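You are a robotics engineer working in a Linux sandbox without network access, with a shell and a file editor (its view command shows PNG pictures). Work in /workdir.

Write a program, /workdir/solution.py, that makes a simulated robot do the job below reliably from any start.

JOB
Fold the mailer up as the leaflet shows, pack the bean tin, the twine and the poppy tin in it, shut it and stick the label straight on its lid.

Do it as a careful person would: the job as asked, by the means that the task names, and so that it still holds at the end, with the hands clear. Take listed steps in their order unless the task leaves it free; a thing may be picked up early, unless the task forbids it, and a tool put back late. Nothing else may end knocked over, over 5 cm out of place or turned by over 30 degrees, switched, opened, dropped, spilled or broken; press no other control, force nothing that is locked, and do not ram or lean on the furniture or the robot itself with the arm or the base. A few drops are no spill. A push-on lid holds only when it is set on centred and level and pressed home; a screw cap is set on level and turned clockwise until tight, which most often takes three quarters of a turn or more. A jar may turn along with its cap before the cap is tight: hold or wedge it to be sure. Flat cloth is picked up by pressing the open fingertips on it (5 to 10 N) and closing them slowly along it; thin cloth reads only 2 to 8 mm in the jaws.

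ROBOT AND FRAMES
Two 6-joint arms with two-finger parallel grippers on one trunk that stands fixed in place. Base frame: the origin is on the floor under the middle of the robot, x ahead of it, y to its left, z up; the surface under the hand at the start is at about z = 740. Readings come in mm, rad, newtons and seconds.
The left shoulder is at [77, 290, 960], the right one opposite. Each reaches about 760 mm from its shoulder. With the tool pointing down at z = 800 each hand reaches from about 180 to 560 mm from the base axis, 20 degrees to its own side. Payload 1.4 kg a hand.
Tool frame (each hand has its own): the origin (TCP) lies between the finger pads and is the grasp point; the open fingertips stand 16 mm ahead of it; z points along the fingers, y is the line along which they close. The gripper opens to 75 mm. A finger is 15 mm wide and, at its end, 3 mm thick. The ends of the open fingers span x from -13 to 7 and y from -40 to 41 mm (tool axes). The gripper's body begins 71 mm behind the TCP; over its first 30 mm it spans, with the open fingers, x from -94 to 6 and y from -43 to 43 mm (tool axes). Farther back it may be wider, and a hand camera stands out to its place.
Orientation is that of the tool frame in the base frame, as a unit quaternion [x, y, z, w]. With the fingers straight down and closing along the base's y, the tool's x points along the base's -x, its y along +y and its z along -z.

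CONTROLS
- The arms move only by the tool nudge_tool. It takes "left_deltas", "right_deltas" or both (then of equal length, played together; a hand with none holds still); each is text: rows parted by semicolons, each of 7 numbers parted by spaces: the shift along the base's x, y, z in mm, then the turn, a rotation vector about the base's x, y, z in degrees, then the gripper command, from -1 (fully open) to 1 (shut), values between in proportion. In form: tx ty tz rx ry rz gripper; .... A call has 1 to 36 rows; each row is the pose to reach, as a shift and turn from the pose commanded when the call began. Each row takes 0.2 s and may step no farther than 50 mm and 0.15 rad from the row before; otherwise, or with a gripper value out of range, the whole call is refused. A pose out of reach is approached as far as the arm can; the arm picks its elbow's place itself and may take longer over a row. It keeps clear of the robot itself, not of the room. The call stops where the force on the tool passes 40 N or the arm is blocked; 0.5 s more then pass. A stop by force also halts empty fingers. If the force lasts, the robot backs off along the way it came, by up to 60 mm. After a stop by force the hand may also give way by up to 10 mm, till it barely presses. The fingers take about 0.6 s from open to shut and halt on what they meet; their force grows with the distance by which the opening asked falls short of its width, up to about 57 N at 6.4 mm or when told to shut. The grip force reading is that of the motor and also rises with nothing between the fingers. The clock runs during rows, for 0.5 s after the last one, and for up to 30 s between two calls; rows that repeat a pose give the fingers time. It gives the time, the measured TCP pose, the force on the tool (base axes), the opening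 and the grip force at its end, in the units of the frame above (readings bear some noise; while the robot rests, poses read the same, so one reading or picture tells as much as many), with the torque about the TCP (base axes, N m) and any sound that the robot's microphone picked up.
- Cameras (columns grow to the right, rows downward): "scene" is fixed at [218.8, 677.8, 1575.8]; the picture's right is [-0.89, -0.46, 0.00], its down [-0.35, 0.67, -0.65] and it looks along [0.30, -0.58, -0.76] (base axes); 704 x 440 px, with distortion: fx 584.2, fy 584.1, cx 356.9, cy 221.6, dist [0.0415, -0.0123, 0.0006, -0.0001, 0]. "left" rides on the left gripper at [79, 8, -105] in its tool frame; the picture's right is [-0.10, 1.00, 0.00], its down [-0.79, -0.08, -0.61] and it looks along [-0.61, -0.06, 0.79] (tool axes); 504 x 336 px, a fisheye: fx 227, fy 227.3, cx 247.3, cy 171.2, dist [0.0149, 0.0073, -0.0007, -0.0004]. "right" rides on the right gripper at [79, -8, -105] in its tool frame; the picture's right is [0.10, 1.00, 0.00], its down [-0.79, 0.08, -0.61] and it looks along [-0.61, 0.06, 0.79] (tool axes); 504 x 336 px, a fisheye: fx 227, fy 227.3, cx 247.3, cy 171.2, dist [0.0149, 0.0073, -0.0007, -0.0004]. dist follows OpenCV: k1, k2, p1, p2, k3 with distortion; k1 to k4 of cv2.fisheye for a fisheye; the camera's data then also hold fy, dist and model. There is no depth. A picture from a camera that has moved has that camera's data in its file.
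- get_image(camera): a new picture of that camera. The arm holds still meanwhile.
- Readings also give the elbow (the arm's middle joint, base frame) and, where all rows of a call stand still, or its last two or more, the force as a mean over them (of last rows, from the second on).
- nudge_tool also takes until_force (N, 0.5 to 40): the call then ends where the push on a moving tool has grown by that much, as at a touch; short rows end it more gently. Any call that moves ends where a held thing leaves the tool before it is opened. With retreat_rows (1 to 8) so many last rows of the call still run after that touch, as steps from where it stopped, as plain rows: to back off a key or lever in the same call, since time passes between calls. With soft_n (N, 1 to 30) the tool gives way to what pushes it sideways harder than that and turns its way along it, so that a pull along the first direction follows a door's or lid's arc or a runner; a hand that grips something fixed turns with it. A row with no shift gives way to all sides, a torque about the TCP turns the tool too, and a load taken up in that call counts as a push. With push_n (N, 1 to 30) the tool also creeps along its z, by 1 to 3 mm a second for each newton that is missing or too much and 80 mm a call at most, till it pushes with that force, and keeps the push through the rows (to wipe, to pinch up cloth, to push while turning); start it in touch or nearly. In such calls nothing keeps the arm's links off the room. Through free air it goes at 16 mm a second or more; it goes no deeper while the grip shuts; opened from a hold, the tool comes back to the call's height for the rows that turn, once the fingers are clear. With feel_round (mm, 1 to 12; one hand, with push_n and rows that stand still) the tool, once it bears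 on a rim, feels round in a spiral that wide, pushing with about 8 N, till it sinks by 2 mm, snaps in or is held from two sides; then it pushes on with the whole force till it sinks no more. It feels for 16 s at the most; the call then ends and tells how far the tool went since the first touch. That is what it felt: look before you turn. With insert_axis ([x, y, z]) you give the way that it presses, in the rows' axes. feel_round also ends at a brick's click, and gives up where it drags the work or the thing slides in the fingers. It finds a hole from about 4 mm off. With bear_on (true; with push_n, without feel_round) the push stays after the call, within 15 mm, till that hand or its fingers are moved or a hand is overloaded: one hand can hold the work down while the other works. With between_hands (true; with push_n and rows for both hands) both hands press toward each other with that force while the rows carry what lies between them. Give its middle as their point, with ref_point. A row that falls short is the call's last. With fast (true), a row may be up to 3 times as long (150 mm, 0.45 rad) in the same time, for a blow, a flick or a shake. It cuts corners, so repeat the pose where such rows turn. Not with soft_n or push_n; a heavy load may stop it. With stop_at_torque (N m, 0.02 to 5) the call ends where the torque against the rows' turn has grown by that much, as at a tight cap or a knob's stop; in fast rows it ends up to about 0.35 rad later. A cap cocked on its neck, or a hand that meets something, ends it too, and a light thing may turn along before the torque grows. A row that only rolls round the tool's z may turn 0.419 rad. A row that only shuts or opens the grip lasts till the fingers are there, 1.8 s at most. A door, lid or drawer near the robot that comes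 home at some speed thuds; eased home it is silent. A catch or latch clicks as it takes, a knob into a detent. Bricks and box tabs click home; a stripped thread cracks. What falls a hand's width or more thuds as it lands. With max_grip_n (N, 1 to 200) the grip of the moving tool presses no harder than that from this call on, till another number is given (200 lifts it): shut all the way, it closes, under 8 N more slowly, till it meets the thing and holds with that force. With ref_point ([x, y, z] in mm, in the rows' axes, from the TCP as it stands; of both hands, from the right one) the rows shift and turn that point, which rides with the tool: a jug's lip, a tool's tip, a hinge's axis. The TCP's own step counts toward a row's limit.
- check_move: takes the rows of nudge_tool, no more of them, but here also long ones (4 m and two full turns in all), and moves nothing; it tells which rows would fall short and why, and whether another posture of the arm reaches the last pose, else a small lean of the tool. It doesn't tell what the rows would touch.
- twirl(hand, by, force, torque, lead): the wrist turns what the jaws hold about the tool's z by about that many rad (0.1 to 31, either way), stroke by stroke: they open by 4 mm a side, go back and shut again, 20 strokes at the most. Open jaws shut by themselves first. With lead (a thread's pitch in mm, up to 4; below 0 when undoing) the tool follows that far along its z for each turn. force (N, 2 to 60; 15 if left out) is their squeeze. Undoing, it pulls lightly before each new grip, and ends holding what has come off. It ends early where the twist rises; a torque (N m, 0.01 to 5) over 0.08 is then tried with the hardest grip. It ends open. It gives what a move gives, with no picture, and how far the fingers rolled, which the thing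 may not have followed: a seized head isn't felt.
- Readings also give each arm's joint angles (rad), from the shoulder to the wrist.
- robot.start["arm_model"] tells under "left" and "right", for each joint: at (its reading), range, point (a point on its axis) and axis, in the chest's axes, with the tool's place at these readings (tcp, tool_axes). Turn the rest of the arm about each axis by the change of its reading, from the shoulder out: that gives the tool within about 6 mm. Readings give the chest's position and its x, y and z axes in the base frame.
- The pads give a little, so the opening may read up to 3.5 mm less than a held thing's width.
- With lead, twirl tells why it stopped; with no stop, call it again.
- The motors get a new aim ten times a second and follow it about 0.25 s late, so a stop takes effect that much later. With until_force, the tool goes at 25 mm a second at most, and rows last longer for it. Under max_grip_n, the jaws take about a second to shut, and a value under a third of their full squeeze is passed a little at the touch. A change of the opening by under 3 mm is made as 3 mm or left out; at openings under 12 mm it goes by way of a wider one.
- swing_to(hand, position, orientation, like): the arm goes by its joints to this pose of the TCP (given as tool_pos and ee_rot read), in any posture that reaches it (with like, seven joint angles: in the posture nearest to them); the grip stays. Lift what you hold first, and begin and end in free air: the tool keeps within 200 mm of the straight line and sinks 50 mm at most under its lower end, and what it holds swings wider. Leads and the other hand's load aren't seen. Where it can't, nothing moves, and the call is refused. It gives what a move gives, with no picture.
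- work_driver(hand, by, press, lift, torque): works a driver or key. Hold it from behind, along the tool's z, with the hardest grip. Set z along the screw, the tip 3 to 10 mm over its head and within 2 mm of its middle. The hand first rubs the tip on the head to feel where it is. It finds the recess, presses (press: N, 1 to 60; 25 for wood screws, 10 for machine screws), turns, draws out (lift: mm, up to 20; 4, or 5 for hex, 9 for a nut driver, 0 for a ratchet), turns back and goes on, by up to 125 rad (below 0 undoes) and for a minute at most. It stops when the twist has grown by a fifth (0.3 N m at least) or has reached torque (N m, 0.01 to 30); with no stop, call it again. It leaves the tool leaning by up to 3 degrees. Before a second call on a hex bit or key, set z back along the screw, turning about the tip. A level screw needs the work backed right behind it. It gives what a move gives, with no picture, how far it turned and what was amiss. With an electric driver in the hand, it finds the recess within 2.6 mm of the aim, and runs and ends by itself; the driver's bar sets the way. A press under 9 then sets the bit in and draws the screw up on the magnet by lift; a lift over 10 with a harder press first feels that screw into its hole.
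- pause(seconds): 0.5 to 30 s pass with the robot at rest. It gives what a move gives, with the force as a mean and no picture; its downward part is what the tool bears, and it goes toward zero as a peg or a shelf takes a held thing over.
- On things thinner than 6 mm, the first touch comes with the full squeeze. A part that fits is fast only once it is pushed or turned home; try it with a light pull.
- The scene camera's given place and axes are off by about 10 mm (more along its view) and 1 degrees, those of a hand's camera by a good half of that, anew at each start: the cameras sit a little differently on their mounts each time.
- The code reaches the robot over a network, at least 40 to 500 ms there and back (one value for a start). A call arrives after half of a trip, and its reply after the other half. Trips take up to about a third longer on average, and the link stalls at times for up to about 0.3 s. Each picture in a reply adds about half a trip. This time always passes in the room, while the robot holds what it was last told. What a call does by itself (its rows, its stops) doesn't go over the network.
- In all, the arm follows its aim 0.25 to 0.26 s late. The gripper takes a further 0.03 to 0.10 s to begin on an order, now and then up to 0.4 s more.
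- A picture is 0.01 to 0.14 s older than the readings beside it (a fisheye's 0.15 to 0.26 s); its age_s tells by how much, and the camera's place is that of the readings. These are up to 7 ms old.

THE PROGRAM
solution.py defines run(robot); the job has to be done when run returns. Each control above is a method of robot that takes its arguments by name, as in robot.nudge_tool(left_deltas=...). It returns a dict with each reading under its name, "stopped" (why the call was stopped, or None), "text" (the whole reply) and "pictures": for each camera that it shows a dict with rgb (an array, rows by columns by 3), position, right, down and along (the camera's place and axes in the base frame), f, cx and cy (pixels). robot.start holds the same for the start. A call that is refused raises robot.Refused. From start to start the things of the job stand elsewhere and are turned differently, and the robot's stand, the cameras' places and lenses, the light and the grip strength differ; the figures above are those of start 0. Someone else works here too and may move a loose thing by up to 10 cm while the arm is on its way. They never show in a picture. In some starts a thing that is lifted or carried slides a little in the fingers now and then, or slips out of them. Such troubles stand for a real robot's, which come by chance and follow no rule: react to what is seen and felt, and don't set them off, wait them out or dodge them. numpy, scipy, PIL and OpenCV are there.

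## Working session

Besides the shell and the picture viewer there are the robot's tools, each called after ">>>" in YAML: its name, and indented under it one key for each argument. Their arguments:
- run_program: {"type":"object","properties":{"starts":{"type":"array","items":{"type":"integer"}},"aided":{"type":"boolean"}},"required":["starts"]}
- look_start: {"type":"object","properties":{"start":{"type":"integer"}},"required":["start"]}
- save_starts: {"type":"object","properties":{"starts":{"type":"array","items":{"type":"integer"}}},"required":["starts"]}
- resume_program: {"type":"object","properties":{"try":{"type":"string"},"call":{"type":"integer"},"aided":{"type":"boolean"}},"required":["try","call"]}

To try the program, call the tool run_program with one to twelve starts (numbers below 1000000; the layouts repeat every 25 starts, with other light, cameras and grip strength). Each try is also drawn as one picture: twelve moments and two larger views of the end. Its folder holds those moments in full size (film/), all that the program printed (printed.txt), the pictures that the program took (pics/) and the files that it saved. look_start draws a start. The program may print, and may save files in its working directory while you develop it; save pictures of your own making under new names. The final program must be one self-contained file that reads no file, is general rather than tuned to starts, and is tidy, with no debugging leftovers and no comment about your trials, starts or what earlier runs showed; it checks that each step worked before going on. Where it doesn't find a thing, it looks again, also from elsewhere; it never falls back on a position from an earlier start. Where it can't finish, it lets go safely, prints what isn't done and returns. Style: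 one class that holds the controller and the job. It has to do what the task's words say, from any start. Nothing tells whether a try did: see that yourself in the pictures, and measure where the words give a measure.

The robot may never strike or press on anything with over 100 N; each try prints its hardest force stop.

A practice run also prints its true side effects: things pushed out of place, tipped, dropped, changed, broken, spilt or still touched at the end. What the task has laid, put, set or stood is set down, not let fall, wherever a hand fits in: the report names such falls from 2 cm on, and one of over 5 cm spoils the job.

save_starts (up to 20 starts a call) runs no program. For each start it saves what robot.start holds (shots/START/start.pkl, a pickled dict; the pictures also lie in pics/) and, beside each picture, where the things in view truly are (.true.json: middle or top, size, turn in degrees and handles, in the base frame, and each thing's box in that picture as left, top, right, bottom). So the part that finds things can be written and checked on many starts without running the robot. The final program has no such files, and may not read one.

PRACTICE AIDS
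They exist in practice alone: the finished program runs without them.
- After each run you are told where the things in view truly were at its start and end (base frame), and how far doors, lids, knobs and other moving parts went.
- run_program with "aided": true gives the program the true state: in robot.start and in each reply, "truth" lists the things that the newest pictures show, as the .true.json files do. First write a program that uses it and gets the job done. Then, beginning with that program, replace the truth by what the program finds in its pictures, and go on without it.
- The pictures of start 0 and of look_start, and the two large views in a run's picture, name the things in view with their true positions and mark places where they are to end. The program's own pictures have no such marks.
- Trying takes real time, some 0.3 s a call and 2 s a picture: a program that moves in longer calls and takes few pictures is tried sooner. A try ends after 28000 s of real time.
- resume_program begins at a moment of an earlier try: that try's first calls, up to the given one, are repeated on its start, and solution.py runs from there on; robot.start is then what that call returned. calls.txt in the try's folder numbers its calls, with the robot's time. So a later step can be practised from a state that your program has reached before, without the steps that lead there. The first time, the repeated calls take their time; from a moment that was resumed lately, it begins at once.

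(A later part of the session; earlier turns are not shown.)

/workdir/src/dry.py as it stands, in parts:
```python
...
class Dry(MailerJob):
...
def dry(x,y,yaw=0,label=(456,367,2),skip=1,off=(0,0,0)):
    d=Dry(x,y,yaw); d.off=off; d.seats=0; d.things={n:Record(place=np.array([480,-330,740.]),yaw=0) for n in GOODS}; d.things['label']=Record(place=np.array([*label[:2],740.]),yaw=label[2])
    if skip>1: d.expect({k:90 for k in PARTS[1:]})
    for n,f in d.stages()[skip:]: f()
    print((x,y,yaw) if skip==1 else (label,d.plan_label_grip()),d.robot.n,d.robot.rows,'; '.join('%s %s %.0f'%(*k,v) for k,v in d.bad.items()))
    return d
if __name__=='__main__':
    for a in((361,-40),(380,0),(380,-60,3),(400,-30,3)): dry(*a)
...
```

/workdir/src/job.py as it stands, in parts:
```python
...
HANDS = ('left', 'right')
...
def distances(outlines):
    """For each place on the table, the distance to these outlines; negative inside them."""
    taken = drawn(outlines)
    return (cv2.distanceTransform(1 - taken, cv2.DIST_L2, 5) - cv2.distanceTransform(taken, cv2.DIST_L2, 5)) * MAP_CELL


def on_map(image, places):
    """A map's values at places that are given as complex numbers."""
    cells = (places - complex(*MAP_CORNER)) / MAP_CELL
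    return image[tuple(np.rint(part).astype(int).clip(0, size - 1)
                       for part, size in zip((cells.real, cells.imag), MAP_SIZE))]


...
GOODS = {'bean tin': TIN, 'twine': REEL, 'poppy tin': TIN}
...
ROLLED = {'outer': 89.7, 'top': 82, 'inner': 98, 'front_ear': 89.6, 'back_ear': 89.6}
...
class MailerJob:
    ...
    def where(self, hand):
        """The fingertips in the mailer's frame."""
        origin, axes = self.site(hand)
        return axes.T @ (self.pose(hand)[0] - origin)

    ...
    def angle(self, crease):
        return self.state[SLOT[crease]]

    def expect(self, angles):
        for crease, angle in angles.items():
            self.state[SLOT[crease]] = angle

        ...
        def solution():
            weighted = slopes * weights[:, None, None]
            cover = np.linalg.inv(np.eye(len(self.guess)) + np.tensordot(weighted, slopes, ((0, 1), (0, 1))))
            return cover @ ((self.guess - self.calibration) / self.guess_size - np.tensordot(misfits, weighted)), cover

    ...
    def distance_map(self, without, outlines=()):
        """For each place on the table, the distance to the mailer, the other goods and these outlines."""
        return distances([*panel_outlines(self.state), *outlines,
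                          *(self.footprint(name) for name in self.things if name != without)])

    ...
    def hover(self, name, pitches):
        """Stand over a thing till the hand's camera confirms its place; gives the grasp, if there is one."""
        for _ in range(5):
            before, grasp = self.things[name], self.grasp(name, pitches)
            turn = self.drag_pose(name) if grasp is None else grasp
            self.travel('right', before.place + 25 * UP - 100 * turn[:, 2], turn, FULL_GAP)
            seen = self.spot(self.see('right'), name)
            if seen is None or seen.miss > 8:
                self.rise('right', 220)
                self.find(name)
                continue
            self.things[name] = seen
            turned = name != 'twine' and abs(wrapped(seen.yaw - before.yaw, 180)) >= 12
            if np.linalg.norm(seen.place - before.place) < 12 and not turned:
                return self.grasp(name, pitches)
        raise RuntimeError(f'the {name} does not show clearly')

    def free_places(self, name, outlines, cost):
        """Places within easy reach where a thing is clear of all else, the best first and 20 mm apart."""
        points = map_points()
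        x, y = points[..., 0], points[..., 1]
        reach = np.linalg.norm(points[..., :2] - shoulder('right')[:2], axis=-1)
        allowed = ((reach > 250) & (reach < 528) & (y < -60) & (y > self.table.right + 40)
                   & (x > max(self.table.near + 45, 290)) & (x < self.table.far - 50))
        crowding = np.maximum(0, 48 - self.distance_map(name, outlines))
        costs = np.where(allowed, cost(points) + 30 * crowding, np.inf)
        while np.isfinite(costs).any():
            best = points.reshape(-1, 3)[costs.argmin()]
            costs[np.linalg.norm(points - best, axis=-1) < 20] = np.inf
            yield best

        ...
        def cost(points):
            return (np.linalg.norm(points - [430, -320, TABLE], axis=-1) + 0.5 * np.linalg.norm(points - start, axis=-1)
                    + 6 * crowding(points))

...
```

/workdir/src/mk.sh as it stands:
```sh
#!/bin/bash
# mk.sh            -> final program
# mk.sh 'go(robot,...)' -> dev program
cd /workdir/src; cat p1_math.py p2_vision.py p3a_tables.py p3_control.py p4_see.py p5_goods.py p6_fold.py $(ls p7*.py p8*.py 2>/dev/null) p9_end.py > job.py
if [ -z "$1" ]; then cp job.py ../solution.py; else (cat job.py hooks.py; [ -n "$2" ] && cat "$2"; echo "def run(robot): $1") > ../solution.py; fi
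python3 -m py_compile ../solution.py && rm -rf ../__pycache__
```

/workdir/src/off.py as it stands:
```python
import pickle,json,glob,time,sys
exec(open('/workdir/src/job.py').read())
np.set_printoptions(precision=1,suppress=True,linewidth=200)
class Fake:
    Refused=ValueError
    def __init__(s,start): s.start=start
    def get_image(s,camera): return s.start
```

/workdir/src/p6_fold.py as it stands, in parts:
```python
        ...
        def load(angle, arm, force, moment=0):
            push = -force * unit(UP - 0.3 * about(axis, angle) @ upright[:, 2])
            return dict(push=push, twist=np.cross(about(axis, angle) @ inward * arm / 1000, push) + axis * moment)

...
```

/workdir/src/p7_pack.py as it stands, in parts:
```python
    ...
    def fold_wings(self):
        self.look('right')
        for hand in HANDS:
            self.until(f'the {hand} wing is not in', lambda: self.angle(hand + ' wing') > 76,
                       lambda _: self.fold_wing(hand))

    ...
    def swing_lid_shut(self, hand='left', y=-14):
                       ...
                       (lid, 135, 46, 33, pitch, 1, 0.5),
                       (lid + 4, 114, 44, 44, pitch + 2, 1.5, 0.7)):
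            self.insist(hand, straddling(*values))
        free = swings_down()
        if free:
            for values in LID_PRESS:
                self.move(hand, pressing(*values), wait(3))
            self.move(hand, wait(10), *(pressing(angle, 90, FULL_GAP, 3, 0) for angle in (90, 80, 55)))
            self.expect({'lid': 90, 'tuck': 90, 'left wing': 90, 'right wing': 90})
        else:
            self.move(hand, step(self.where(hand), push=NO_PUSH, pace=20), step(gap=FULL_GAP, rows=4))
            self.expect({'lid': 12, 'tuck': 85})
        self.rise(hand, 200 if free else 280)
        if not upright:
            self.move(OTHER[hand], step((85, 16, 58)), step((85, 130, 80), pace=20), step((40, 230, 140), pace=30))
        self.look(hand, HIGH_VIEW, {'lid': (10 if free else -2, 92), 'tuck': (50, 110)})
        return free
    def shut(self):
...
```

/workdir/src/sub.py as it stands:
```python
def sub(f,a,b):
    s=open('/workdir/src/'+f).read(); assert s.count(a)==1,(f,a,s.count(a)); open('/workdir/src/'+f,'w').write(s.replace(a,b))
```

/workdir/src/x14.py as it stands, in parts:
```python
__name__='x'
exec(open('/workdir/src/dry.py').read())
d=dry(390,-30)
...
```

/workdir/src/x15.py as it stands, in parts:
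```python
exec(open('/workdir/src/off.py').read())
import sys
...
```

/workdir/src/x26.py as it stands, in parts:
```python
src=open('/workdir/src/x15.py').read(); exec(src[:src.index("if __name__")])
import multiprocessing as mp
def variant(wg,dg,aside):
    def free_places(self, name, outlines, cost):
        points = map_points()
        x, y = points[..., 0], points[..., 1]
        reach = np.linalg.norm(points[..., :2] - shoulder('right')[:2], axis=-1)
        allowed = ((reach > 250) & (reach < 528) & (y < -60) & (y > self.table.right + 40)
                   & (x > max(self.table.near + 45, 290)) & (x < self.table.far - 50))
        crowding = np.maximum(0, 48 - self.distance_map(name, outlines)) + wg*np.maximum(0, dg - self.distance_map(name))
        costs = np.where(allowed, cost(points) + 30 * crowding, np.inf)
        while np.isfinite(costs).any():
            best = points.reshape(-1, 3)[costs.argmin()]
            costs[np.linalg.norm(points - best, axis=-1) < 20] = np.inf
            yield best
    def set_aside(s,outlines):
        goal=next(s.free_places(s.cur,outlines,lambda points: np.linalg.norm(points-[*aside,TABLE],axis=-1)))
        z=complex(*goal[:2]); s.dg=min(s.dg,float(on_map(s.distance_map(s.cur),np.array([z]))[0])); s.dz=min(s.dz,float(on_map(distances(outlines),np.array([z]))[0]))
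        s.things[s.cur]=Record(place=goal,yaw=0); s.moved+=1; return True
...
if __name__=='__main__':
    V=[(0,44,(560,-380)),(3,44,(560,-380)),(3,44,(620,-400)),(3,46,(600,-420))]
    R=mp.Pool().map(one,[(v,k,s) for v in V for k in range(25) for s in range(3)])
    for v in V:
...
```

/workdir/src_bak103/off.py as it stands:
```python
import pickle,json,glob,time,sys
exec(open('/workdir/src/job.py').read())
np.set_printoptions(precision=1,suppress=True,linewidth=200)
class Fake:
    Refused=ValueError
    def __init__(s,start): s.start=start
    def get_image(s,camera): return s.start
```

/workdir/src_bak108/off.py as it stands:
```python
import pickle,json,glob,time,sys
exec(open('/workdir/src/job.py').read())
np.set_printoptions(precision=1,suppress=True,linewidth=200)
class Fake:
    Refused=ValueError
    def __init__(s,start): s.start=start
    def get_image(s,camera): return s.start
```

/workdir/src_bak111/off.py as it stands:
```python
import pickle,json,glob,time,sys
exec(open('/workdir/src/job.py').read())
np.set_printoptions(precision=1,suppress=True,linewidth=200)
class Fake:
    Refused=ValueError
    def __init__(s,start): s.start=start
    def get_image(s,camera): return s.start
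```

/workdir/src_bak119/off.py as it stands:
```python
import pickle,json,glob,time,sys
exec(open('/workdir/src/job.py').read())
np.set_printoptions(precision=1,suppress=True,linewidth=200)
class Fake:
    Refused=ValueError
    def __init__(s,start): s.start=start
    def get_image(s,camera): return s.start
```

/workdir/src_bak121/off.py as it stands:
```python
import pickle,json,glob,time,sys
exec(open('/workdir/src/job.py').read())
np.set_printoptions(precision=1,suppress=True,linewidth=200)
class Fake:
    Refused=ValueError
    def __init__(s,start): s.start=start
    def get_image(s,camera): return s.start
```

```bash
cd /workdir; for k in 1017 1018 1019; do echo == $k; head -22 runs/121_start$k/dbg.txt | cut -c1-170; done; python3 - <<'E'
import pickle,glob,sys
exec(open('/workdir/src/off.py').read())
import __main__
for d in sorted(glob.glob('/workdir/runs/1[012]*')):
    fs=sorted(glob.glob(d+'/st/[0-9]*.pkl'),key=lambda f:int(f.split('/')[-1][:-4]))
    if not fs: continue
    try:
        s=pickle.load(open(fs[min(len(fs)-1,110)],'rb')); t=s['table']
        if t: print(d[14:],round(t.near),round(t.right),round(t.far),s['work_x'],s['work_y'],end=' | ')
    except Exception as e: print(d,repr(e)[:60]); break
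E
```

```text
== 1017
6 park l [-105.  351.  246.] err [ 2. -1.  2.] op 75 x=326 y=69 yaw=-8
calibrated {'left': '0.6', 'right': '0.3', 'scene': '0.0'} [322.7  66.7  -8.4] ([326.0, 69.0, 741.0], -8.0)
    left lag [ 4.2 25.1 18.9 17.6 16.9 14.7] bias [-1.4 -2.8 -2.8 -0.4  0.1  0.8] foot [-1.5 -1.6 -0.3] cam [ 3.9  0.1 -4.2]
    right lag [ 7.3 23.7 14.  16.9 18.8 17.6] bias [ 0.8 -0.9  0.6 -4.1 -0.3  0.6] foot [ 1.4  1.5 -2.4] cam [-6.2 -2.7 -3.2]
59 overlook r [122. 340. 213.] err [-7. -1. -5.] op 0 x=323 y=67
namespace(near=np.float64(208.0), right=np.float64(-352.0), far=np.float64(722.0))
63 spot bean tin scene (array([ 302.4, -240.5]), 12, np.float64(3.0)) err (array([-0.8, -0.4]), -1)
64 spot twine scene (array([ 579.7, -166.2]), -50, np.float64(3.7)) err (array([-1.3,  2. ]), 90)
65 overlook r [208. 332. 217.] err [-1. -8. -2.] op 0 
66 spot twine right (array([ 582.5, -170.7]), 89, np.float64(1.7)) err (array([ 1.5, -2.4]), 48)
67 spot poppy tin scene (array([ 420.5, -209.3]), 15, np.float64(3.5)) err (array([-0.1,  1.2]), -1)
69 spot poppy tin right (array([ 420.4, -210.7]), 15, np.float64(1.7)) err (array([-0.1, -0.3]), -1)
70 spot label scene (array([514.2, 419.6]), 17, np.float64(1.6)) err (array([-0.5, -1.9]), -1)
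73 spot bean tin right (array([ 303.7, -240.5]), 12, np.float64(0.9)) err (array([ 0.5, -0.4]), -1)
74 draw_nearer r [ 16. 312.  80.] err [-3.  2. -3.] op 0 
75 draw_nearer r [ 23. 309.  14.] err [-3.  2. -0.] op 0 
80 spot bean tin right (array([ 431. , -307.4]), 12, np.float64(1.1)) err (array([0.5, 0.2]), 0)
88 spot poppy tin right (array([ 422.9, -209.7]), 19, np.float64(1.2)) err (array([-0.7, -0.2]), -1)
94 set_aside r [283. 276.  54.] err [ 3.  8. -5.] op 68 
96 spot twine right (array([ 581.2, -169.1]), 11, np.float64(1.1)) err (array([ 0.2, -0.8]), -30)
99 pick r [290. 198.  31.] err [-1.  3. -9.] op 53 
107 LOOK r 607 0.98  | off:  | 
== 1018
6 park l [-251.  277.  245.] err [ 3. -4.  2.] op 75 x=436 y=89 yaw=-21
calibrated {'left': '0.5', 'right': '1.2', 'scene': '0.0'} [423.5  82.3 -21.5] ([436.0, 89.0, 741.0], -21.0)
    left lag [ 8.6 25.  15.8 16.9 16.6 19.2] bias [ 0.4 -1.7 -3.2 -1.1 -1.3 -0.3] foot [-5.2  1.  -1. ] cam [-5.5 -8.4 -3.1]
    right lag [ 7.2 28.4 19.8 18.7 16.2 18.6] bias [-0.3 -3.4 -4.9  1.3  0.8  0.3] foot [ 5.3 -2.  -2.8] cam [-5.6 -4.   6.8]
59 overlook r [104. 357. 209.] err [-11.   2. -10.] op 0 x=424 y=82
namespace(near=np.float64(296.0), right=np.float64(-356.0), far=np.float64(810.0))
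63 spot bean tin scene (array([ 372., -226.]), -46, np.float64(2.0)) err (array([-0.3, -0. ]), -1)
64 spot twine scene (array([ 582.2, -196.5]), -10, np.float64(2.2)) err (array([-1.5, -0.6]), -8)
65 spot poppy tin scene (array([ 692.9, -228.6]), -85, np.float64(2.4)) err (array([-1.4, -0.1]), -1)
66 spot label scene (array([628.4, 304.8]), 29, np.float64(2.9)) err (array([-1.2,  0.3]), -1)
69 spot poppy tin right (array([ 697.1, -229.3]), -85, np.float64(1.1)) err (array([ 2.9, -0.8]), -1)
70 draw_nearer r [347. 203.  78.] err [-2.  3. -0.] op 0 
71 draw_nearer r [368. 188.  17.] err [-1. -1.  3.] op 0 
73 slide r [175. 358.  10.] err [-11.   7.  -5.] op 0 F [ 4. -6.  5.] 
76 spot poppy tin right (array([ 460.2, -310.4]), -85, np.float64(1.3)) err (array([-3.9,  2.9]), -1)
83 hover r [ 31. 300. 122.] err [-8.  5.  3.] op 75 
84 spot bean tin right (array([ 366.1, -226.4]), -46, np.float64(1.2)) err (array([-6.2, -0.4]), -1)
89 set_aside r [207. 313.   9.] err [ 5. -1.  8.] op 48 
   >> 90 ["right hand out of reach, approached as far as the arm can: row 1 (row 1: the arm can't take that pose from this posture; short by 0.0 mm and 0.07 rad)"]
   >> 91 ['stopped in row 6 (right hand): the force on the tool passed its limit at 40 N (the readings are from after the stop); the commanded pose is now the measured on
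94 spot twine right (array([ 576. , -197.4]), -79, np.float64(1.3)) err (array([-7.7, -1.5]), -78)
   >> 98 ['stopped in row 4 (right hand): the held thing left the tool; the commanded pose is now the measured one']
== 1019
6 park l [-105.  392.  246.] err [ 3. -3.  3.] op 75 x=404 y=58 yaw=6
calibrated {'left': '1.2', 'right': '1.0', 'scene': '0.0'} [408.1  51.2   5.4] ([404.0, 58.0, 741.0], 6.0)
    left lag [ 3.4 28.1 17.9 12.7 21.9 17.8] bias [-0.5 -5.1 -0.2 -5.3  3.5 -0.2] foot [-4.4 -0.3  0.9] cam [-5.9  0.4  7.3]
    right lag [ 7.8 29.  17.4 17.1 19.6 19. ] bias [-0.2 -4.  -2.2 -2.2  0.2 -0.7] foot [ 5.6 -0.4  1.3] cam [-4.6  2.7  5.5]
59 overlook r [-48. 336. 208.] err [ -8.  -3. -10.] op 0 x=408 y=51
namespace(near=np.float64(216.0), right=np.float64(-408.0), far=np.float64(730.0))
63 spot bean tin scene (array([ 285.1, -141. ]), -15, np.float64(8.6)) err (array([ 2.9, 24.5]), 73)
65 spot bean tin right (array([ 280.1, -166.5]), -88, np.float64(1.3)) err (array([-2., -1.]), 0)
66 spot twine scene (array([ 334.1, -248.5]), 3, np.float64(2.3)) err (array([ 0.4, -1.1]), -3)
67 spot poppy tin scene (array([ 597.9, -221.6]), 43, np.float64(5.2)) err (array([ 5.6, -1.4]), 11)
69 spot poppy tin right (array([ 590.2, -222.2]), 31, np.float64(1.8)) err (array([-2., -2.]), -1)
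70 spot label scene (array([522.3, 289.4]), 23, np.float64(3.1)) err (array([0.9, 1.2]), 0)
73 spot bean tin right (array([ 283.4, -164. ]), -89, np.float64(1.0)) err (array([1.2, 1.5]), -1)
75 pick r [-149.  203.   -0.] err [-7.  3. -3.] op 52 
79 set_aside r [112. 435.  58.] err [ 0.  7. -0.] op 68 
81 spot twine right (array([ 332.7, -251. ]), 10, np.float64(1.0)) err (array([-1. , -3.6]), 4)
84 pick r [-98. 294.  66.] err [ 6. -0.  4.] op 75 
85 hover r [-99. 321. 125.] err [7. 0. 6.] op 75 
86 spot twine right (array([ 277.6, -215.6]), -90, np.float64(1.1)) err (array([-3.7, -2. ]), 83)
88 spot twine right (array([ 280.1, -213.3]), -80, np.float64(0.9)) err (array([-1.2,  0.2]), -87)
91 pick r [-146.  251.   44.] err [ 6. -0.  4.] op 52 
96 spot poppy tin right (array([ 592.4, -223.8]), 31, np.float64(1.3)) err (array([ 0.1, -3.6]), -1)
103_start12 212 -500 718 375 -52.597288415880996 | 103_start13 252 -500 758 364.0 -60.0 | 103_start14 212 -452 722 375 -60.0 | 103_start15 312 -484 794 392 -60.0 | 103_start16 208 -452 718 375 -27.36252613902468 | 103_start17 212 -348 722 375 0.0 | 103_start57 316 -448 822 392 0.0 | 103_start60 332 -396 838 392 0.0 | /workdir/runs/105_start12 EOFError('Ran out of input')
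```

```bash
cd /workdir; sed -n 22,50p runs/121_start1019/dbg.txt | cut -c1-170; grep -E "spot|GOODS" runs/121_start1018/dbg.txt | cut -c1-130 | sed -n 8,30p; cat runs/121_start1019/printed.txt | tail -8
```

```text
96 spot poppy tin right (array([ 592.4, -223.8]), 31, np.float64(1.3)) err (array([ 0.1, -3.6]), -1)
101 set_aside r [ 47. 425.   9.] err [3. 4. 8.] op 48 
107 LOOK r 533 0.97  | off:  | 
112 slide r [-94. 333.  -2.] err [-7. -8. -5.] op 0 F [ 8. -5.  2.] x=389 y=5 yaw=1
117 LOOK r 563 0.95  | off:  | 
121 slide r [  4. 168.  -1.] err [-14.   4.  -4.] op 0 F [ 6. -5.  5.] x=369 y=-57 yaw=-2
126 LOOK r 578 0.97  | off: y-2 | 
calibrated {'left': '1.8', 'right': '1.6', 'scene': '0.0'} [365.5 -59.8  -2.3] ([367.0, -51.0, 742.0], -1.0)
    left lag [ 3.8 28.3 16.7 14.8 20.3 17.6] bias [-0.1 -3.7 -0.2 -2.1  1.3 -0.4] foot [-3.6 -0.1 -0.1] cam [-5.4  0.1  5.9]
    right lag [ 7.8 28.1 18.6 19.2 18.7 18.3] bias [-0.2 -3.1 -3.4 -2.   1.4 -0.3] foot [ 5.3 -0.6 -0.5] cam [-4.5  3.1  6. ]
191 prepare l [-31. 208. 238.] err [-1.  3.  3.] op 75 x=365 y=-60
MARK prepare call 191 real 331
195 LOOK r 588 0.97  | off:  | 
210 look r [-12. 176. 175.] err [3. 1. 5.] op 75 front=17 x=362 y=-62
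213 LOOK r 579 0.97 front=17 | off:  | 
221 grip r [ -2. 216.   0.] err [-1.  5. -3.] op 68 F [-2.  3. 20.] y=-64
225 look r [-14. 175. 173.] err [ 1. -0.  3.] op 75 Rinner=22 x=359
228 LOOK r 567 0.96 Rinner=19 | off: Rinner-4 | 
240 look l [-13. 177. 172.] err [2. 2. 2.] op 75 Linner=19 y=-61
243 LOOK l 593 0.99 Linner=15 | off: Linner-4 y-1 | 
258 look r [-16. 174. 174.] err [-1. -1.  4.] op 75 tilt=15
261 LOOK r 577 0.95 back=14 base=15 | off:  | 
262 park l [-101.  487.  241.] err [-1. -1. -3.] op 75 back=16
264 drag r [-42. 112.   3.] err [-2.  2. -0.] op 0 x=354 tilt=0
266 slide r [-40. 111.   2.] err [-24.   8.  -1.] op 0 F [-12.   2.  18.] 
267 slide r [-33. 109.   2.] err [-16.   6.  -1.] op 0 F [-9.  2. 15.] x=360
268 slide r [-22. 105.   2.] err [-6.  2. -1.] op 0 F [-9.  3. 14.] x=371 y=-56
269 slide r [-10.  99.   3.] err [ 7. -4.  0.] op 0 F [-10.   3.   8.] x=381 y=-50 yaw=0
270 rise r [ -4.  96. 102.] err [ 6. -3.  3.] op 0 x=389 y=-47
94 spot twine right (array([ 576. , -197.4]), -79, np.float64(1.3)) err (array([-7.7, -1.5]), -78)
102 spot twine scene (array([ 592.5, -269.3]), 50, np.float64(2.7)) err (array([2.8, 2.7]), 23)
105 spot twine right (array([ 594.9, -271.6]), 43, np.float64(2.6)) err (array([5.2, 0.3]), 16)
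528 spot bean tin right (array([ 486.6, -291.4]), -12, np.float64(1.5)) err (array([-3.8,  0.3]), -1)
530 spot bean tin right (array([ 485.6, -289.7]), -12, np.float64(1.6)) err (array([-4.8,  2. ]), -1)
546 spot twine right (array([ 573.7, -263.4]), -28, np.float64(1.6)) err (array([7.1, 1. ]), -22)
564 spot poppy tin right (array([ 563.7, -318.1]), -1, np.float64(1.3)) err (array([-0.4, -0.7]), -1)
GOODS [ 36. -25.  11.] [-21. -28.  12.] [-12.  38.  11.]
Setback in packing: the bean tin does not show clearly.
Setback in packing: the bean tin does not show clearly.
Not done: packing, the wings, shutting the lid, laying the label, pressing the label on.
```

```bash
cd /workdir/src; python3 - <<'E'
s=open('x26.py').read()
s=s.replace("np.maximum(0, dg - self.distance_map(name))","np.maximum(0, dg + GOODS[name][:,0].max() - self.distance_map(name))")
s=s.replace("float(on_map(s.distance_map(s.cur),np.array([z]))[0]))","float(on_map(s.distance_map(s.cur),np.array([z]))[0])-GOODS[s.cur][:,0].max())").replace("float(on_map(distances(outlines),np.array([z]))[0]))","float(on_map(distances(outlines),np.array([z]))[0])-27)")
s=s.replace("V=[(0,44,(560,-380)),(3,44,(560,-380)),(3,44,(620,-400)),(3,46,(600,-420))]","V=[(0,4,(560,-380)),(3,6,(560,-380)),(3,6,(620,-400)),(3,6,(590,-380))]")
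s=s.replace("for k in range(25) for s in range(3)","for k in (2,3,5,6,11,14,17,18,19,21) for s in range(5)").replace("import multiprocessing as mp","import multiprocessing as mp\nTB.update({17:(208,-352,722),18:(296,-356,810),19:(216,-408,730)})")
open('x26.py','w').write(s)
E
time timeout 280 python3 x26.py
```

```text
(0, 4, (560, -380)) goods [(-7, 18), (-5, 18), (-5, 18), (-5, 18), (-1, 18), (0, 14), (0, 14), (0, 19), (0, 19)]
    zone [(-5, 18), (-3, 18), (-3, 18), (-1, 18), (5, 17), (5, 17), (5, 18), (7, 11), (9, 5), (9, 5), (9, 5), (9, 5)] drags 33
(3, 6, (560, -380)) goods [(5, 5), (5, 17), (5, 17), (5, 18), (5, 18), (5, 18), (5, 18), (5, 18), (5, 19)]
    zone [(-15, 18), (-11, 18), (-11, 18), (-7, 18), (1, 18), (1, 19), (1, 19), (4, 6), (4, 19), (5, 6), (5, 6), (5, 6)] drags 35
(3, 6, (620, -400)) goods [(5, 5), (5, 6), (5, 18), (5, 18), (5, 18), (5, 18), (5, 18), (5, 21), (6, 19)]
    zone [(-15, 18), (-11, 18), (-11, 18), (-7, 18), (5, 14), (5, 14), (5, 14), (5, 14), (5, 18), (9, 3), (9, 3), (9, 3)] drags 35
(3, 6, (590, -380)) goods [(5, 5), (5, 6), (5, 18), (5, 18), (5, 18), (5, 18), (5, 18), (5, 21), (6, 19)]
    zone [(-15, 18), (-11, 18), (-11, 18), (-7, 18), (5, 14), (5, 14), (5, 14), (5, 14), (5, 18), (9, 3), (9, 3), (9, 3)] drags 35
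real	1m14.354s
user	2m12.485s
sys	0m2.383s
```

```bash
cd /workdir/src; python3 - <<'E'
exec(open('sub.py').read())
sub('p5_goods.py','''        costs = np.where(allowed, cost(points) + 30 * crowding, np.inf)
''','''        touching = np.maximum(0, GOODS[name][:, 0].max() + 6 - self.distance_map(name))
        costs = np.where(allowed, cost(points) + 30 * crowding + 90 * touching, np.inf)
''')
sub('p5_goods.py',"turned = name != 'twine' and abs(","turned = name != 'twine' and attempt < 3 and abs(")
E
./mk.sh; awk 'length>120' job.py; cat > x27.py <<'E'
src=open('/workdir/src/dry.py').read(); exec(src[:src.index("if __name__")])
d=dry(375,-40)
# jam path
d=Dry(390,-35); d.off=(0,0,0); d.things={'label':Record(place=np.array([456,367,740.]),yaw=2)}
d.expect({'front':89,'back':91,**{f'{h} {k}':v for h in HANDS for k,v in ROLLED.items()},'left wing':93,'right wing':83,'tuck':54})
LID_JAM=-1; n=[0]; orig=d.swing_lid_shut
def sw():
    global LID_JAM
    r=orig(); print('swing',r,d.angle('lid')); LID_JAM=28; return r
d.swing_lid_shut=sw
d.shut(); print([t[0]+t[1][0] for t in d.log], d.bad)
E
sed -i "s/lambda: self.angle(hand + ' wing') > 76/lambda: self.angle(hand + ' wing') > 76/" p7_pack.py; python3 x27.py 2>&1 | tail -12; sed -n 60,80p dry.py; cat off.py | head
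```

```text
Traceback (most recent call last):
  File "/workdir/src/x27.py", line 2, in <module>
    d=dry(375,-40)
  File "<string>", line 57, in dry
  File "<string>", line 2044, in fold_wings
  File "<string>", line 41, in until
  File "<string>", line 1032, in until
RuntimeError: the left wing is not in
if __name__=='__main__':
    for a in((361,-40),(380,0),(380,-60,3),(400,-30,3)): dry(*a)
    for L in [(602,398,-27),(456,309,31),(385,418,-32),(370,376,35),(303,336,-33),(300,300,0),(300,460,35),(300,460,-35),(300,300,35),(600,460,-36),(330,330,-10)]: dry(390,-30,0,L,10)
import pickle,json,glob,time,sys
exec(open('/workdir/src/job.py').read())
np.set_printoptions(precision=1,suppress=True,linewidth=200)
class Fake:
    Refused=ValueError
    def __init__(s,start): s.start=start
    def get_image(s,camera): return s.start
```

```bash
cd /workdir/src; python3 - <<'E'
s=open('x27.py').read()
s=s.replace("d=dry(375,-40)","""ops=iter([27,27,7]+[7]*99)
Dry.opening=lambda s,h: next(ops) if traceback.extract_stack()[-2].name=='fold_wing' else s.reading[h+'_opening']
d=dry(375,-40)""")
open('x27.py','w').write(s)
E
python3 x27.py 2>&1 | tail -12; cp job.py ../final_v4.py; cmp job.py ../solution.py && echo same
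```

```text
(375, -40, 0) 370 3781 rise l tilt 1; swing_lid_shut l tilt 1
swing False 12.0
swing True 90.0
['make_wayr', 'make_wayl', 'swing_lid_shutl', 'swing_lid_shutl', 'swing_lid_shutl', 'swing_lid_shutl', 'swing_lid_shutl', 'swing_lid_shutl', 'swing_lid_shutl', 'swing_lid_shutl', 'swing_lid_shutl', 'swings_downl', 'swing_lid_shutl', 'risel', 'swing_lid_shutl', 'hold_front_wallr', 'hold_front_wallr', 'hold_front_wallr', 'bear_downr', 'hold_front_walll', 'carryr', 'bear_downr', 'carryl', 'fold_wingl', 'fold_wingl', 'fold_wingl', 'fold_wingl', 'fold_wingl', 'fold_wingl', 'release_front_wallr', 'riser', 'release_front_wallr', 'hold_front_walll', 'hold_front_walll', 'hold_front_walll', 'bear_downl', 'hold_front_wallr', 'carryl', 'bear_downl', 'carryr', 'fold_wingr', 'fold_wingr', 'fold_wingr', 'fold_wingr', 'fold_wingr', 'fold_wingr', 'release_front_walll', 'risel', 'release_front_walll', 'make_wayr', 'make_wayl', 'swing_lid_shutl', 'swing_lid_shutl', 'swing_lid_shutl', 'swing_lid_shutl', 'swing_lid_shutl', 'swing_lid_shutl', 'swing_lid_shutl', 'swing_lid_shutl', 'swing_lid_shutl', 'swings_downl', 'swings_downl', 'swings_downl', 'swings_downl', 'swings_downl', 'swing_lid_shutl', 'swing_lid_shutl', 'swing_lid_shutl', 'swing_lid_shutl', 'swing_lid_shutl', 'swing_lid_shutl', 'swing_lid_shutl', 'risel', 'swing_lid_shutl'] {}
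same
```

>>> run_program:
  starts: [6000,6001,6003,6004,6007,6011,6016,6018,6019,6021,6023,6024]

```text
start 6000: the program ran to its end; ended at 1675 s after 793 calls; force stops 0; side effects: none; picture: runs/122_start6000/film.png
truly, at the start (base frame, mm): mailer middle [453.0, 92.0, 741.0], turned -62.0 degrees; bean tin middle [424.0, -198.0, 748.0], turned 145.0 degrees; mailer inside top [456.0, 94.0, 743.0], turned -62.0 degrees; twine middle [483.0, -294.0, 749.0], turned -147.0 degrees; poppy tin middle [308.0, -147.0, 748.0], turned -114.0 degrees; label middle [602.0, 398.0, 815.0], turned -117.0 degrees; mailer right front ear middle [426.0, -62.0, 741.0], turned to -0.0 degrees (shut 90.0, open 0.0); mailer right wall top middle [536.0, -62.0, 741.0], turned to 0.0 degrees (shut 90.0, open 0.0); mailer right inner wall middle [554.0, -96.0, 741.0], turned to 0.0 degrees (shut 90.0, open 0.0); mailer front wall middle [367.0, 46.0, 741.0], turned to 0.0 degrees (shut 90.0, open 0.0); mailer right outer wall middle [517.0, -27.0, 741.0], turned to 0.0 degrees (shut 90.0, open 0.0); mailer left inner wall middle [351.0, 281.0, 741.0], turned to 0.0 degrees (shut 90.0, open 0.0); mailer left wall top middle [370.0, 246.0, 741.0], turned to 0.0 degrees (shut 90.0, open 0.0); new foam ring middle [365.0, 700.0, 754.0], turned 0.0 degrees; mailer left outer wall middle [389.0, 211.0, 741.0], turned to 0.0 degrees (shut 90.0, open 0.0); mailer right back ear middle [596.0, 30.0, 741.0], turned to 0.0 degrees (shut 90.0, open 0.0)
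truly, at the end (base frame, mm): mailer middle [359.0, -57.0, 741.0], turned -140.0 degrees; label middle [373.0, -59.0, 822.0], turned -133.0 degrees; mailer right wall top middle [285.0, -118.0, 815.0], turned to 79.5 degrees (shut 90.0, open 0.0); mailer right lid wing middle [292.0, -109.0, 794.0], turned to 95.9 degrees (shut 90.0, open 0.0); mailer right outer wall middle [283.0, -120.0, 778.0], turned to 89.7 degrees (shut 90.0, open 0.0); mailer right inner wall middle [288.0, -116.0, 780.0], turned to 99.9 degrees (shut 90.0, open 0.0); mailer lid middle [359.0, -58.0, 821.0], turned to 82.5 degrees (shut 90.0, open 0.0); mailer tuck flap middle [321.0, -12.0, 795.0], turned to 96.4 degrees (shut 90.0, open 0.0); mailer front wall middle [319.0, -10.0, 778.0], turned to 89.3 degrees (shut 90.0, open 0.0); mailer back wall middle [397.0, -104.0, 778.0], turned to 91.0 degrees (shut 90.0, open 0.0); mailer left wall top middle [432.0, 3.0, 815.0], turned to 80.6 degrees (shut 90.0, open 0.0); mailer left lid wing middle [423.0, -1.0, 794.0], turned to 92.0 degrees (shut 90.0, open 0.0); new foam ring middle [365.0, 700.0, 754.0], turned 0.0 degrees; mailer left outer wall middle [435.0, 5.0, 778.0], turned to 89.7 degrees (shut 90.0, open 0.0); scrap tray middle [525.0, 590.0, 752.0], turned -90.0 degrees; label feeder middle [624.0, 371.0, 777.0], turned -104.0 degrees
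truly, parts that move: mailer right front ear turns from 90 (shut) to 0 (open) degrees: -0 at the start, -0 to 156.8 on the way, 89.6 at the end; mailer right wall top turns from 90 (shut) to 0 (open) degrees: 0 at the start, -0.7 to 95.8 on the way, 79.5 at the end; mailer right inner wall turns from 90 (shut) to 0 (open) degrees: 0 at the start, 0 to 114.7 on the way, 99.9 at the end; mailer front wall turns from 90 (shut) to 0 (open) degrees: 0 at the start, 0 to 128.7 on the way, 89.3 at the end; mailer right outer wall turns from 90 (shut) to 0 (open) degrees: 0 at the start, 0 to 90.5 on the way, 89.7 at the end; mailer left inner wall turns from 90 (shut) to 0 (open) degrees: 0 at the start, 0 to 108.9 on the way, 98.8 at the end; mailer left wall top turns from 90 (shut) to 0 (open) degrees: 0 at the start, -5.3 to 98.4 on the way, 80.6 at the end; mailer left outer wall turns from 90 (shut) to 0 (open) degrees: 0 at the start, -0.9 to 90.4 on the way, 89.7 at the end
Setback in pressing the label on: the lid is not quite shut.
Setback in pressing the label on: the lid is not quite shut.
Not done: pressing the label on.

start 6001: the program ran to its end; ended at 806 s after 359 calls; force stops 1, the hardest at 41 N; side effects: none; picture: runs/122_start6001/film.png
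truly, at the start (base frame, mm): mailer middle [372.0, -52.0, 741.0], turned -90.0 degrees; bean tin middle [578.0, -306.0, 748.0], turned -135.0 degrees; mailer inside top [376.0, -52.0, 743.0], turned -90.0 degrees; twine middle [727.0, -370.0, 749.0], turned 165.0 degrees; poppy tin middle [491.0, -406.0, 748.0], turned 135.0 degrees; label middle [456.0, 309.0, 815.0], turned -59.0 degrees; mailer left front ear middle [276.0, 71.0, 741.0], turned to -0.0 degrees (shut 90.0, open 0.0); mailer right inner wall middle [372.0, -266.0, 741.0], turned to 0.0 degrees (shut 90.0, open 0.0); mailer right wall top middle [372.0, -227.0, 741.0], turned to 0.0 degrees (shut 90.0, open 0.0); mailer left outer wall middle [373.0, 83.0, 741.0], turned to 0.0 degrees (shut 90.0, open 0.0); mailer front wall middle [275.0, -52.0, 741.0], turned to 0.0 degrees (shut 90.0, open 0.0); mailer left wall top middle [373.0, 123.0, 741.0], turned to 0.0 degrees (shut 90.0, open 0.0); mailer right outer wall middle [372.0, -187.0, 741.0], turned to 0.0 degrees (shut 90.0, open 0.0); mailer left inner wall middle [373.0, 162.0, 741.0], turned to 0.0 degrees (shut 90.0, open 0.0); mailer right front ear middle [275.0, -175.0, 741.0], turned to -0.0 degrees (shut 90.0, open 0.0); mailer right back ear middle [469.0, -175.0, 741.0], turned to 0.0 degrees (shut 90.0, open 0.0)
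truly, at the end (base frame, mm): 
truly, parts that move: mailer left front ear turns from 90 (shut) to 0 (open) degrees: -0 at the start, -0 to -0 on the way, -0 at the end; mailer right inner wall turns from 90 (shut) to 0 (open) degrees: 0 at the start, 0 to 0 on the way, 0 at the end; mailer right wall top turns from 90 (shut) to 0 (open) degrees: 0 at the start, 0 to 0 on the way, 0 at the end; mailer left outer wall turns from 90 (shut) to 0 (open) degrees: 0 at the start, 0 to 0 on the way, 0 at the end; mailer front wall turns from 90 (shut) to 0 (open) degrees: 0 at the start, 0 to 0 on the way, 0 at the end; mailer left wall top turns from 90 (shut) to 0 (open) degrees: 0 at the start, 0 to 0 on the way, 0 at the end; mailer right outer wall turns from 90 (shut) to 0 (open) degrees: 0 at the start, 0 to 0 on the way, 0 at the end; mailer left inner wall turns from 90 (shut) to 0 (open) degrees: 0 at the start, 0 to 0 on the way, 0 at the end
Setback in the back wall: the back wall does not stand.
Setback in the back wall: the back wall does not stand.
Not done: the back wall, the ears, the right wall, the left wall, packing, the wings, shutting the lid, laying the label, pressing the label on.

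start 6003: the program ran to its end; ended at 1418 s after 690 calls; force stops 0; side effects: none; picture: runs/122_start6003/film.png
truly, at the start (base frame, mm): mailer middle [322.0, 20.0, 741.0], turned -127.0 degrees; bean tin middle [364.0, -285.0, 748.0], turned 19.0 degrees; mailer inside top [325.0, 18.0, 743.0], turned -127.0 degrees; twine middle [456.0, -355.0, 749.0], turned 100.0 degrees; poppy tin middle [564.0, -319.0, 748.0], turned -44.0 degrees; label middle [476.0, 386.0, 815.0], turned -126.0 degrees; mailer front wall middle [244.0, 79.0, 741.0], turned to 0.0 degrees (shut 90.0, open 0.0); mailer right lid wing middle [410.0, -187.0, 741.0], turned to 0.0 degrees (shut 90.0, open 0.0); mailer right front ear middle [172.0, -21.0, 741.0], turned to -0.0 degrees (shut 90.0, open 0.0); mailer right outer wall middle [242.0, -88.0, 741.0], turned to -0.0 degrees (shut 90.0, open 0.0); mailer left front ear middle [318.0, 176.0, 741.0], turned to -0.0 degrees (shut 90.0, open 0.0); mailer right back ear middle [327.0, -136.0, 741.0], turned to 0.0 degrees (shut 90.0, open 0.0); mailer back wall middle [401.0, -38.0, 741.0], turned to -0.0 degrees (shut 90.0, open 0.0); mailer left outer wall middle [403.0, 129.0, 741.0], turned to 0.0 degrees (shut 90.0, open 0.0); mailer right wall top middle [218.0, -120.0, 741.0], turned to 0.0 degrees (shut 90.0, open 0.0); mailer right inner wall middle [195.0, -152.0, 741.0], turned to 0.0 degrees (shut 90.0, open 0.0)
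truly, at the end (base frame, mm): label middle [466.0, -40.0, 814.0], turned -119.0 degrees; mailer right wall top middle [424.0, -127.0, 815.0], turned to 80.9 degrees (shut 90.0, open 0.0); mailer right outer wall middle [422.0, -130.0, 778.0], turned to 89.7 degrees (shut 90.0, open 0.0); mailer right inner wall middle [425.0, -124.0, 780.0], turned to 98.5 degrees (shut 90.0, open 0.0); mailer lid middle [470.0, -44.0, 812.0], turned to 91.2 degrees (shut 90.0, open 0.0); mailer front wall middle [416.0, -14.0, 778.0], turned to 89.3 degrees (shut 90.0, open 0.0); mailer back wall middle [523.0, -73.0, 778.0], turned to 91.0 degrees (shut 90.0, open 0.0); label feeder middle [507.0, 364.0, 777.0], turned -126.0 degrees; scrap tray middle [425.0, 590.0, 752.0], turned -90.0 degrees; mailer left wall top middle [516.0, 39.0, 815.0], turned to 81.0 degrees (shut 90.0, open 0.0); mailer left lid wing middle [513.0, 31.0, 785.0], turned to 91.6 degrees (shut 90.0, open 0.0); new foam ring middle [265.0, 700.0, 754.0], turned 0.0 degrees; mailer left inner wall middle [514.0, 36.0, 780.0], turned to 98.4 degrees (shut 90.0, open 0.0); mailer left outer wall middle [518.0, 42.0, 778.0], turned to 89.7 degrees (shut 90.0, open 0.0)
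truly, parts that move: mailer front wall turns from 90 (shut) to 0 (open) degrees: 0 at the start, 0 to 130.5 on the way, 89.3 at the end; mailer right lid wing turns from 90 (shut) to 0 (open) degrees: 0 at the start, 0 to 172 on the way, 92.5 at the end; mailer right front ear turns from 90 (shut) to 0 (open) degrees: -0 at the start, -0 to 157 on the way, 89.6 at the end; mailer right outer wall turns from 90 (shut) to 0 (open) degrees: -0 at the start, -0 to 90.4 on the way, 89.7 at the end; mailer left front ear turns from 90 (shut) to 0 (open) degrees: -0 at the start, -0 to 157 on the way, 89.6 at the end; mailer right back ear turns from 90 (shut) to 0 (open) degrees: 0 at the start, -40.9 to 166.1 on the way, 89.6 at the end; mailer back wall turns from 90 (shut) to 0 (open) degrees: -0 at the start, -0 to 152.5 on the way, 91 at the end; mailer left outer wall turns from 90 (shut) to 0 (open) degrees: 0 at the start, -0.9 to 90.4 on the way, 89.7 at the end

start 6004: the program ran to its end; ended at 1572 s after 733 calls; force stops 0; side effects: none; picture: runs/122_start6004/film.png
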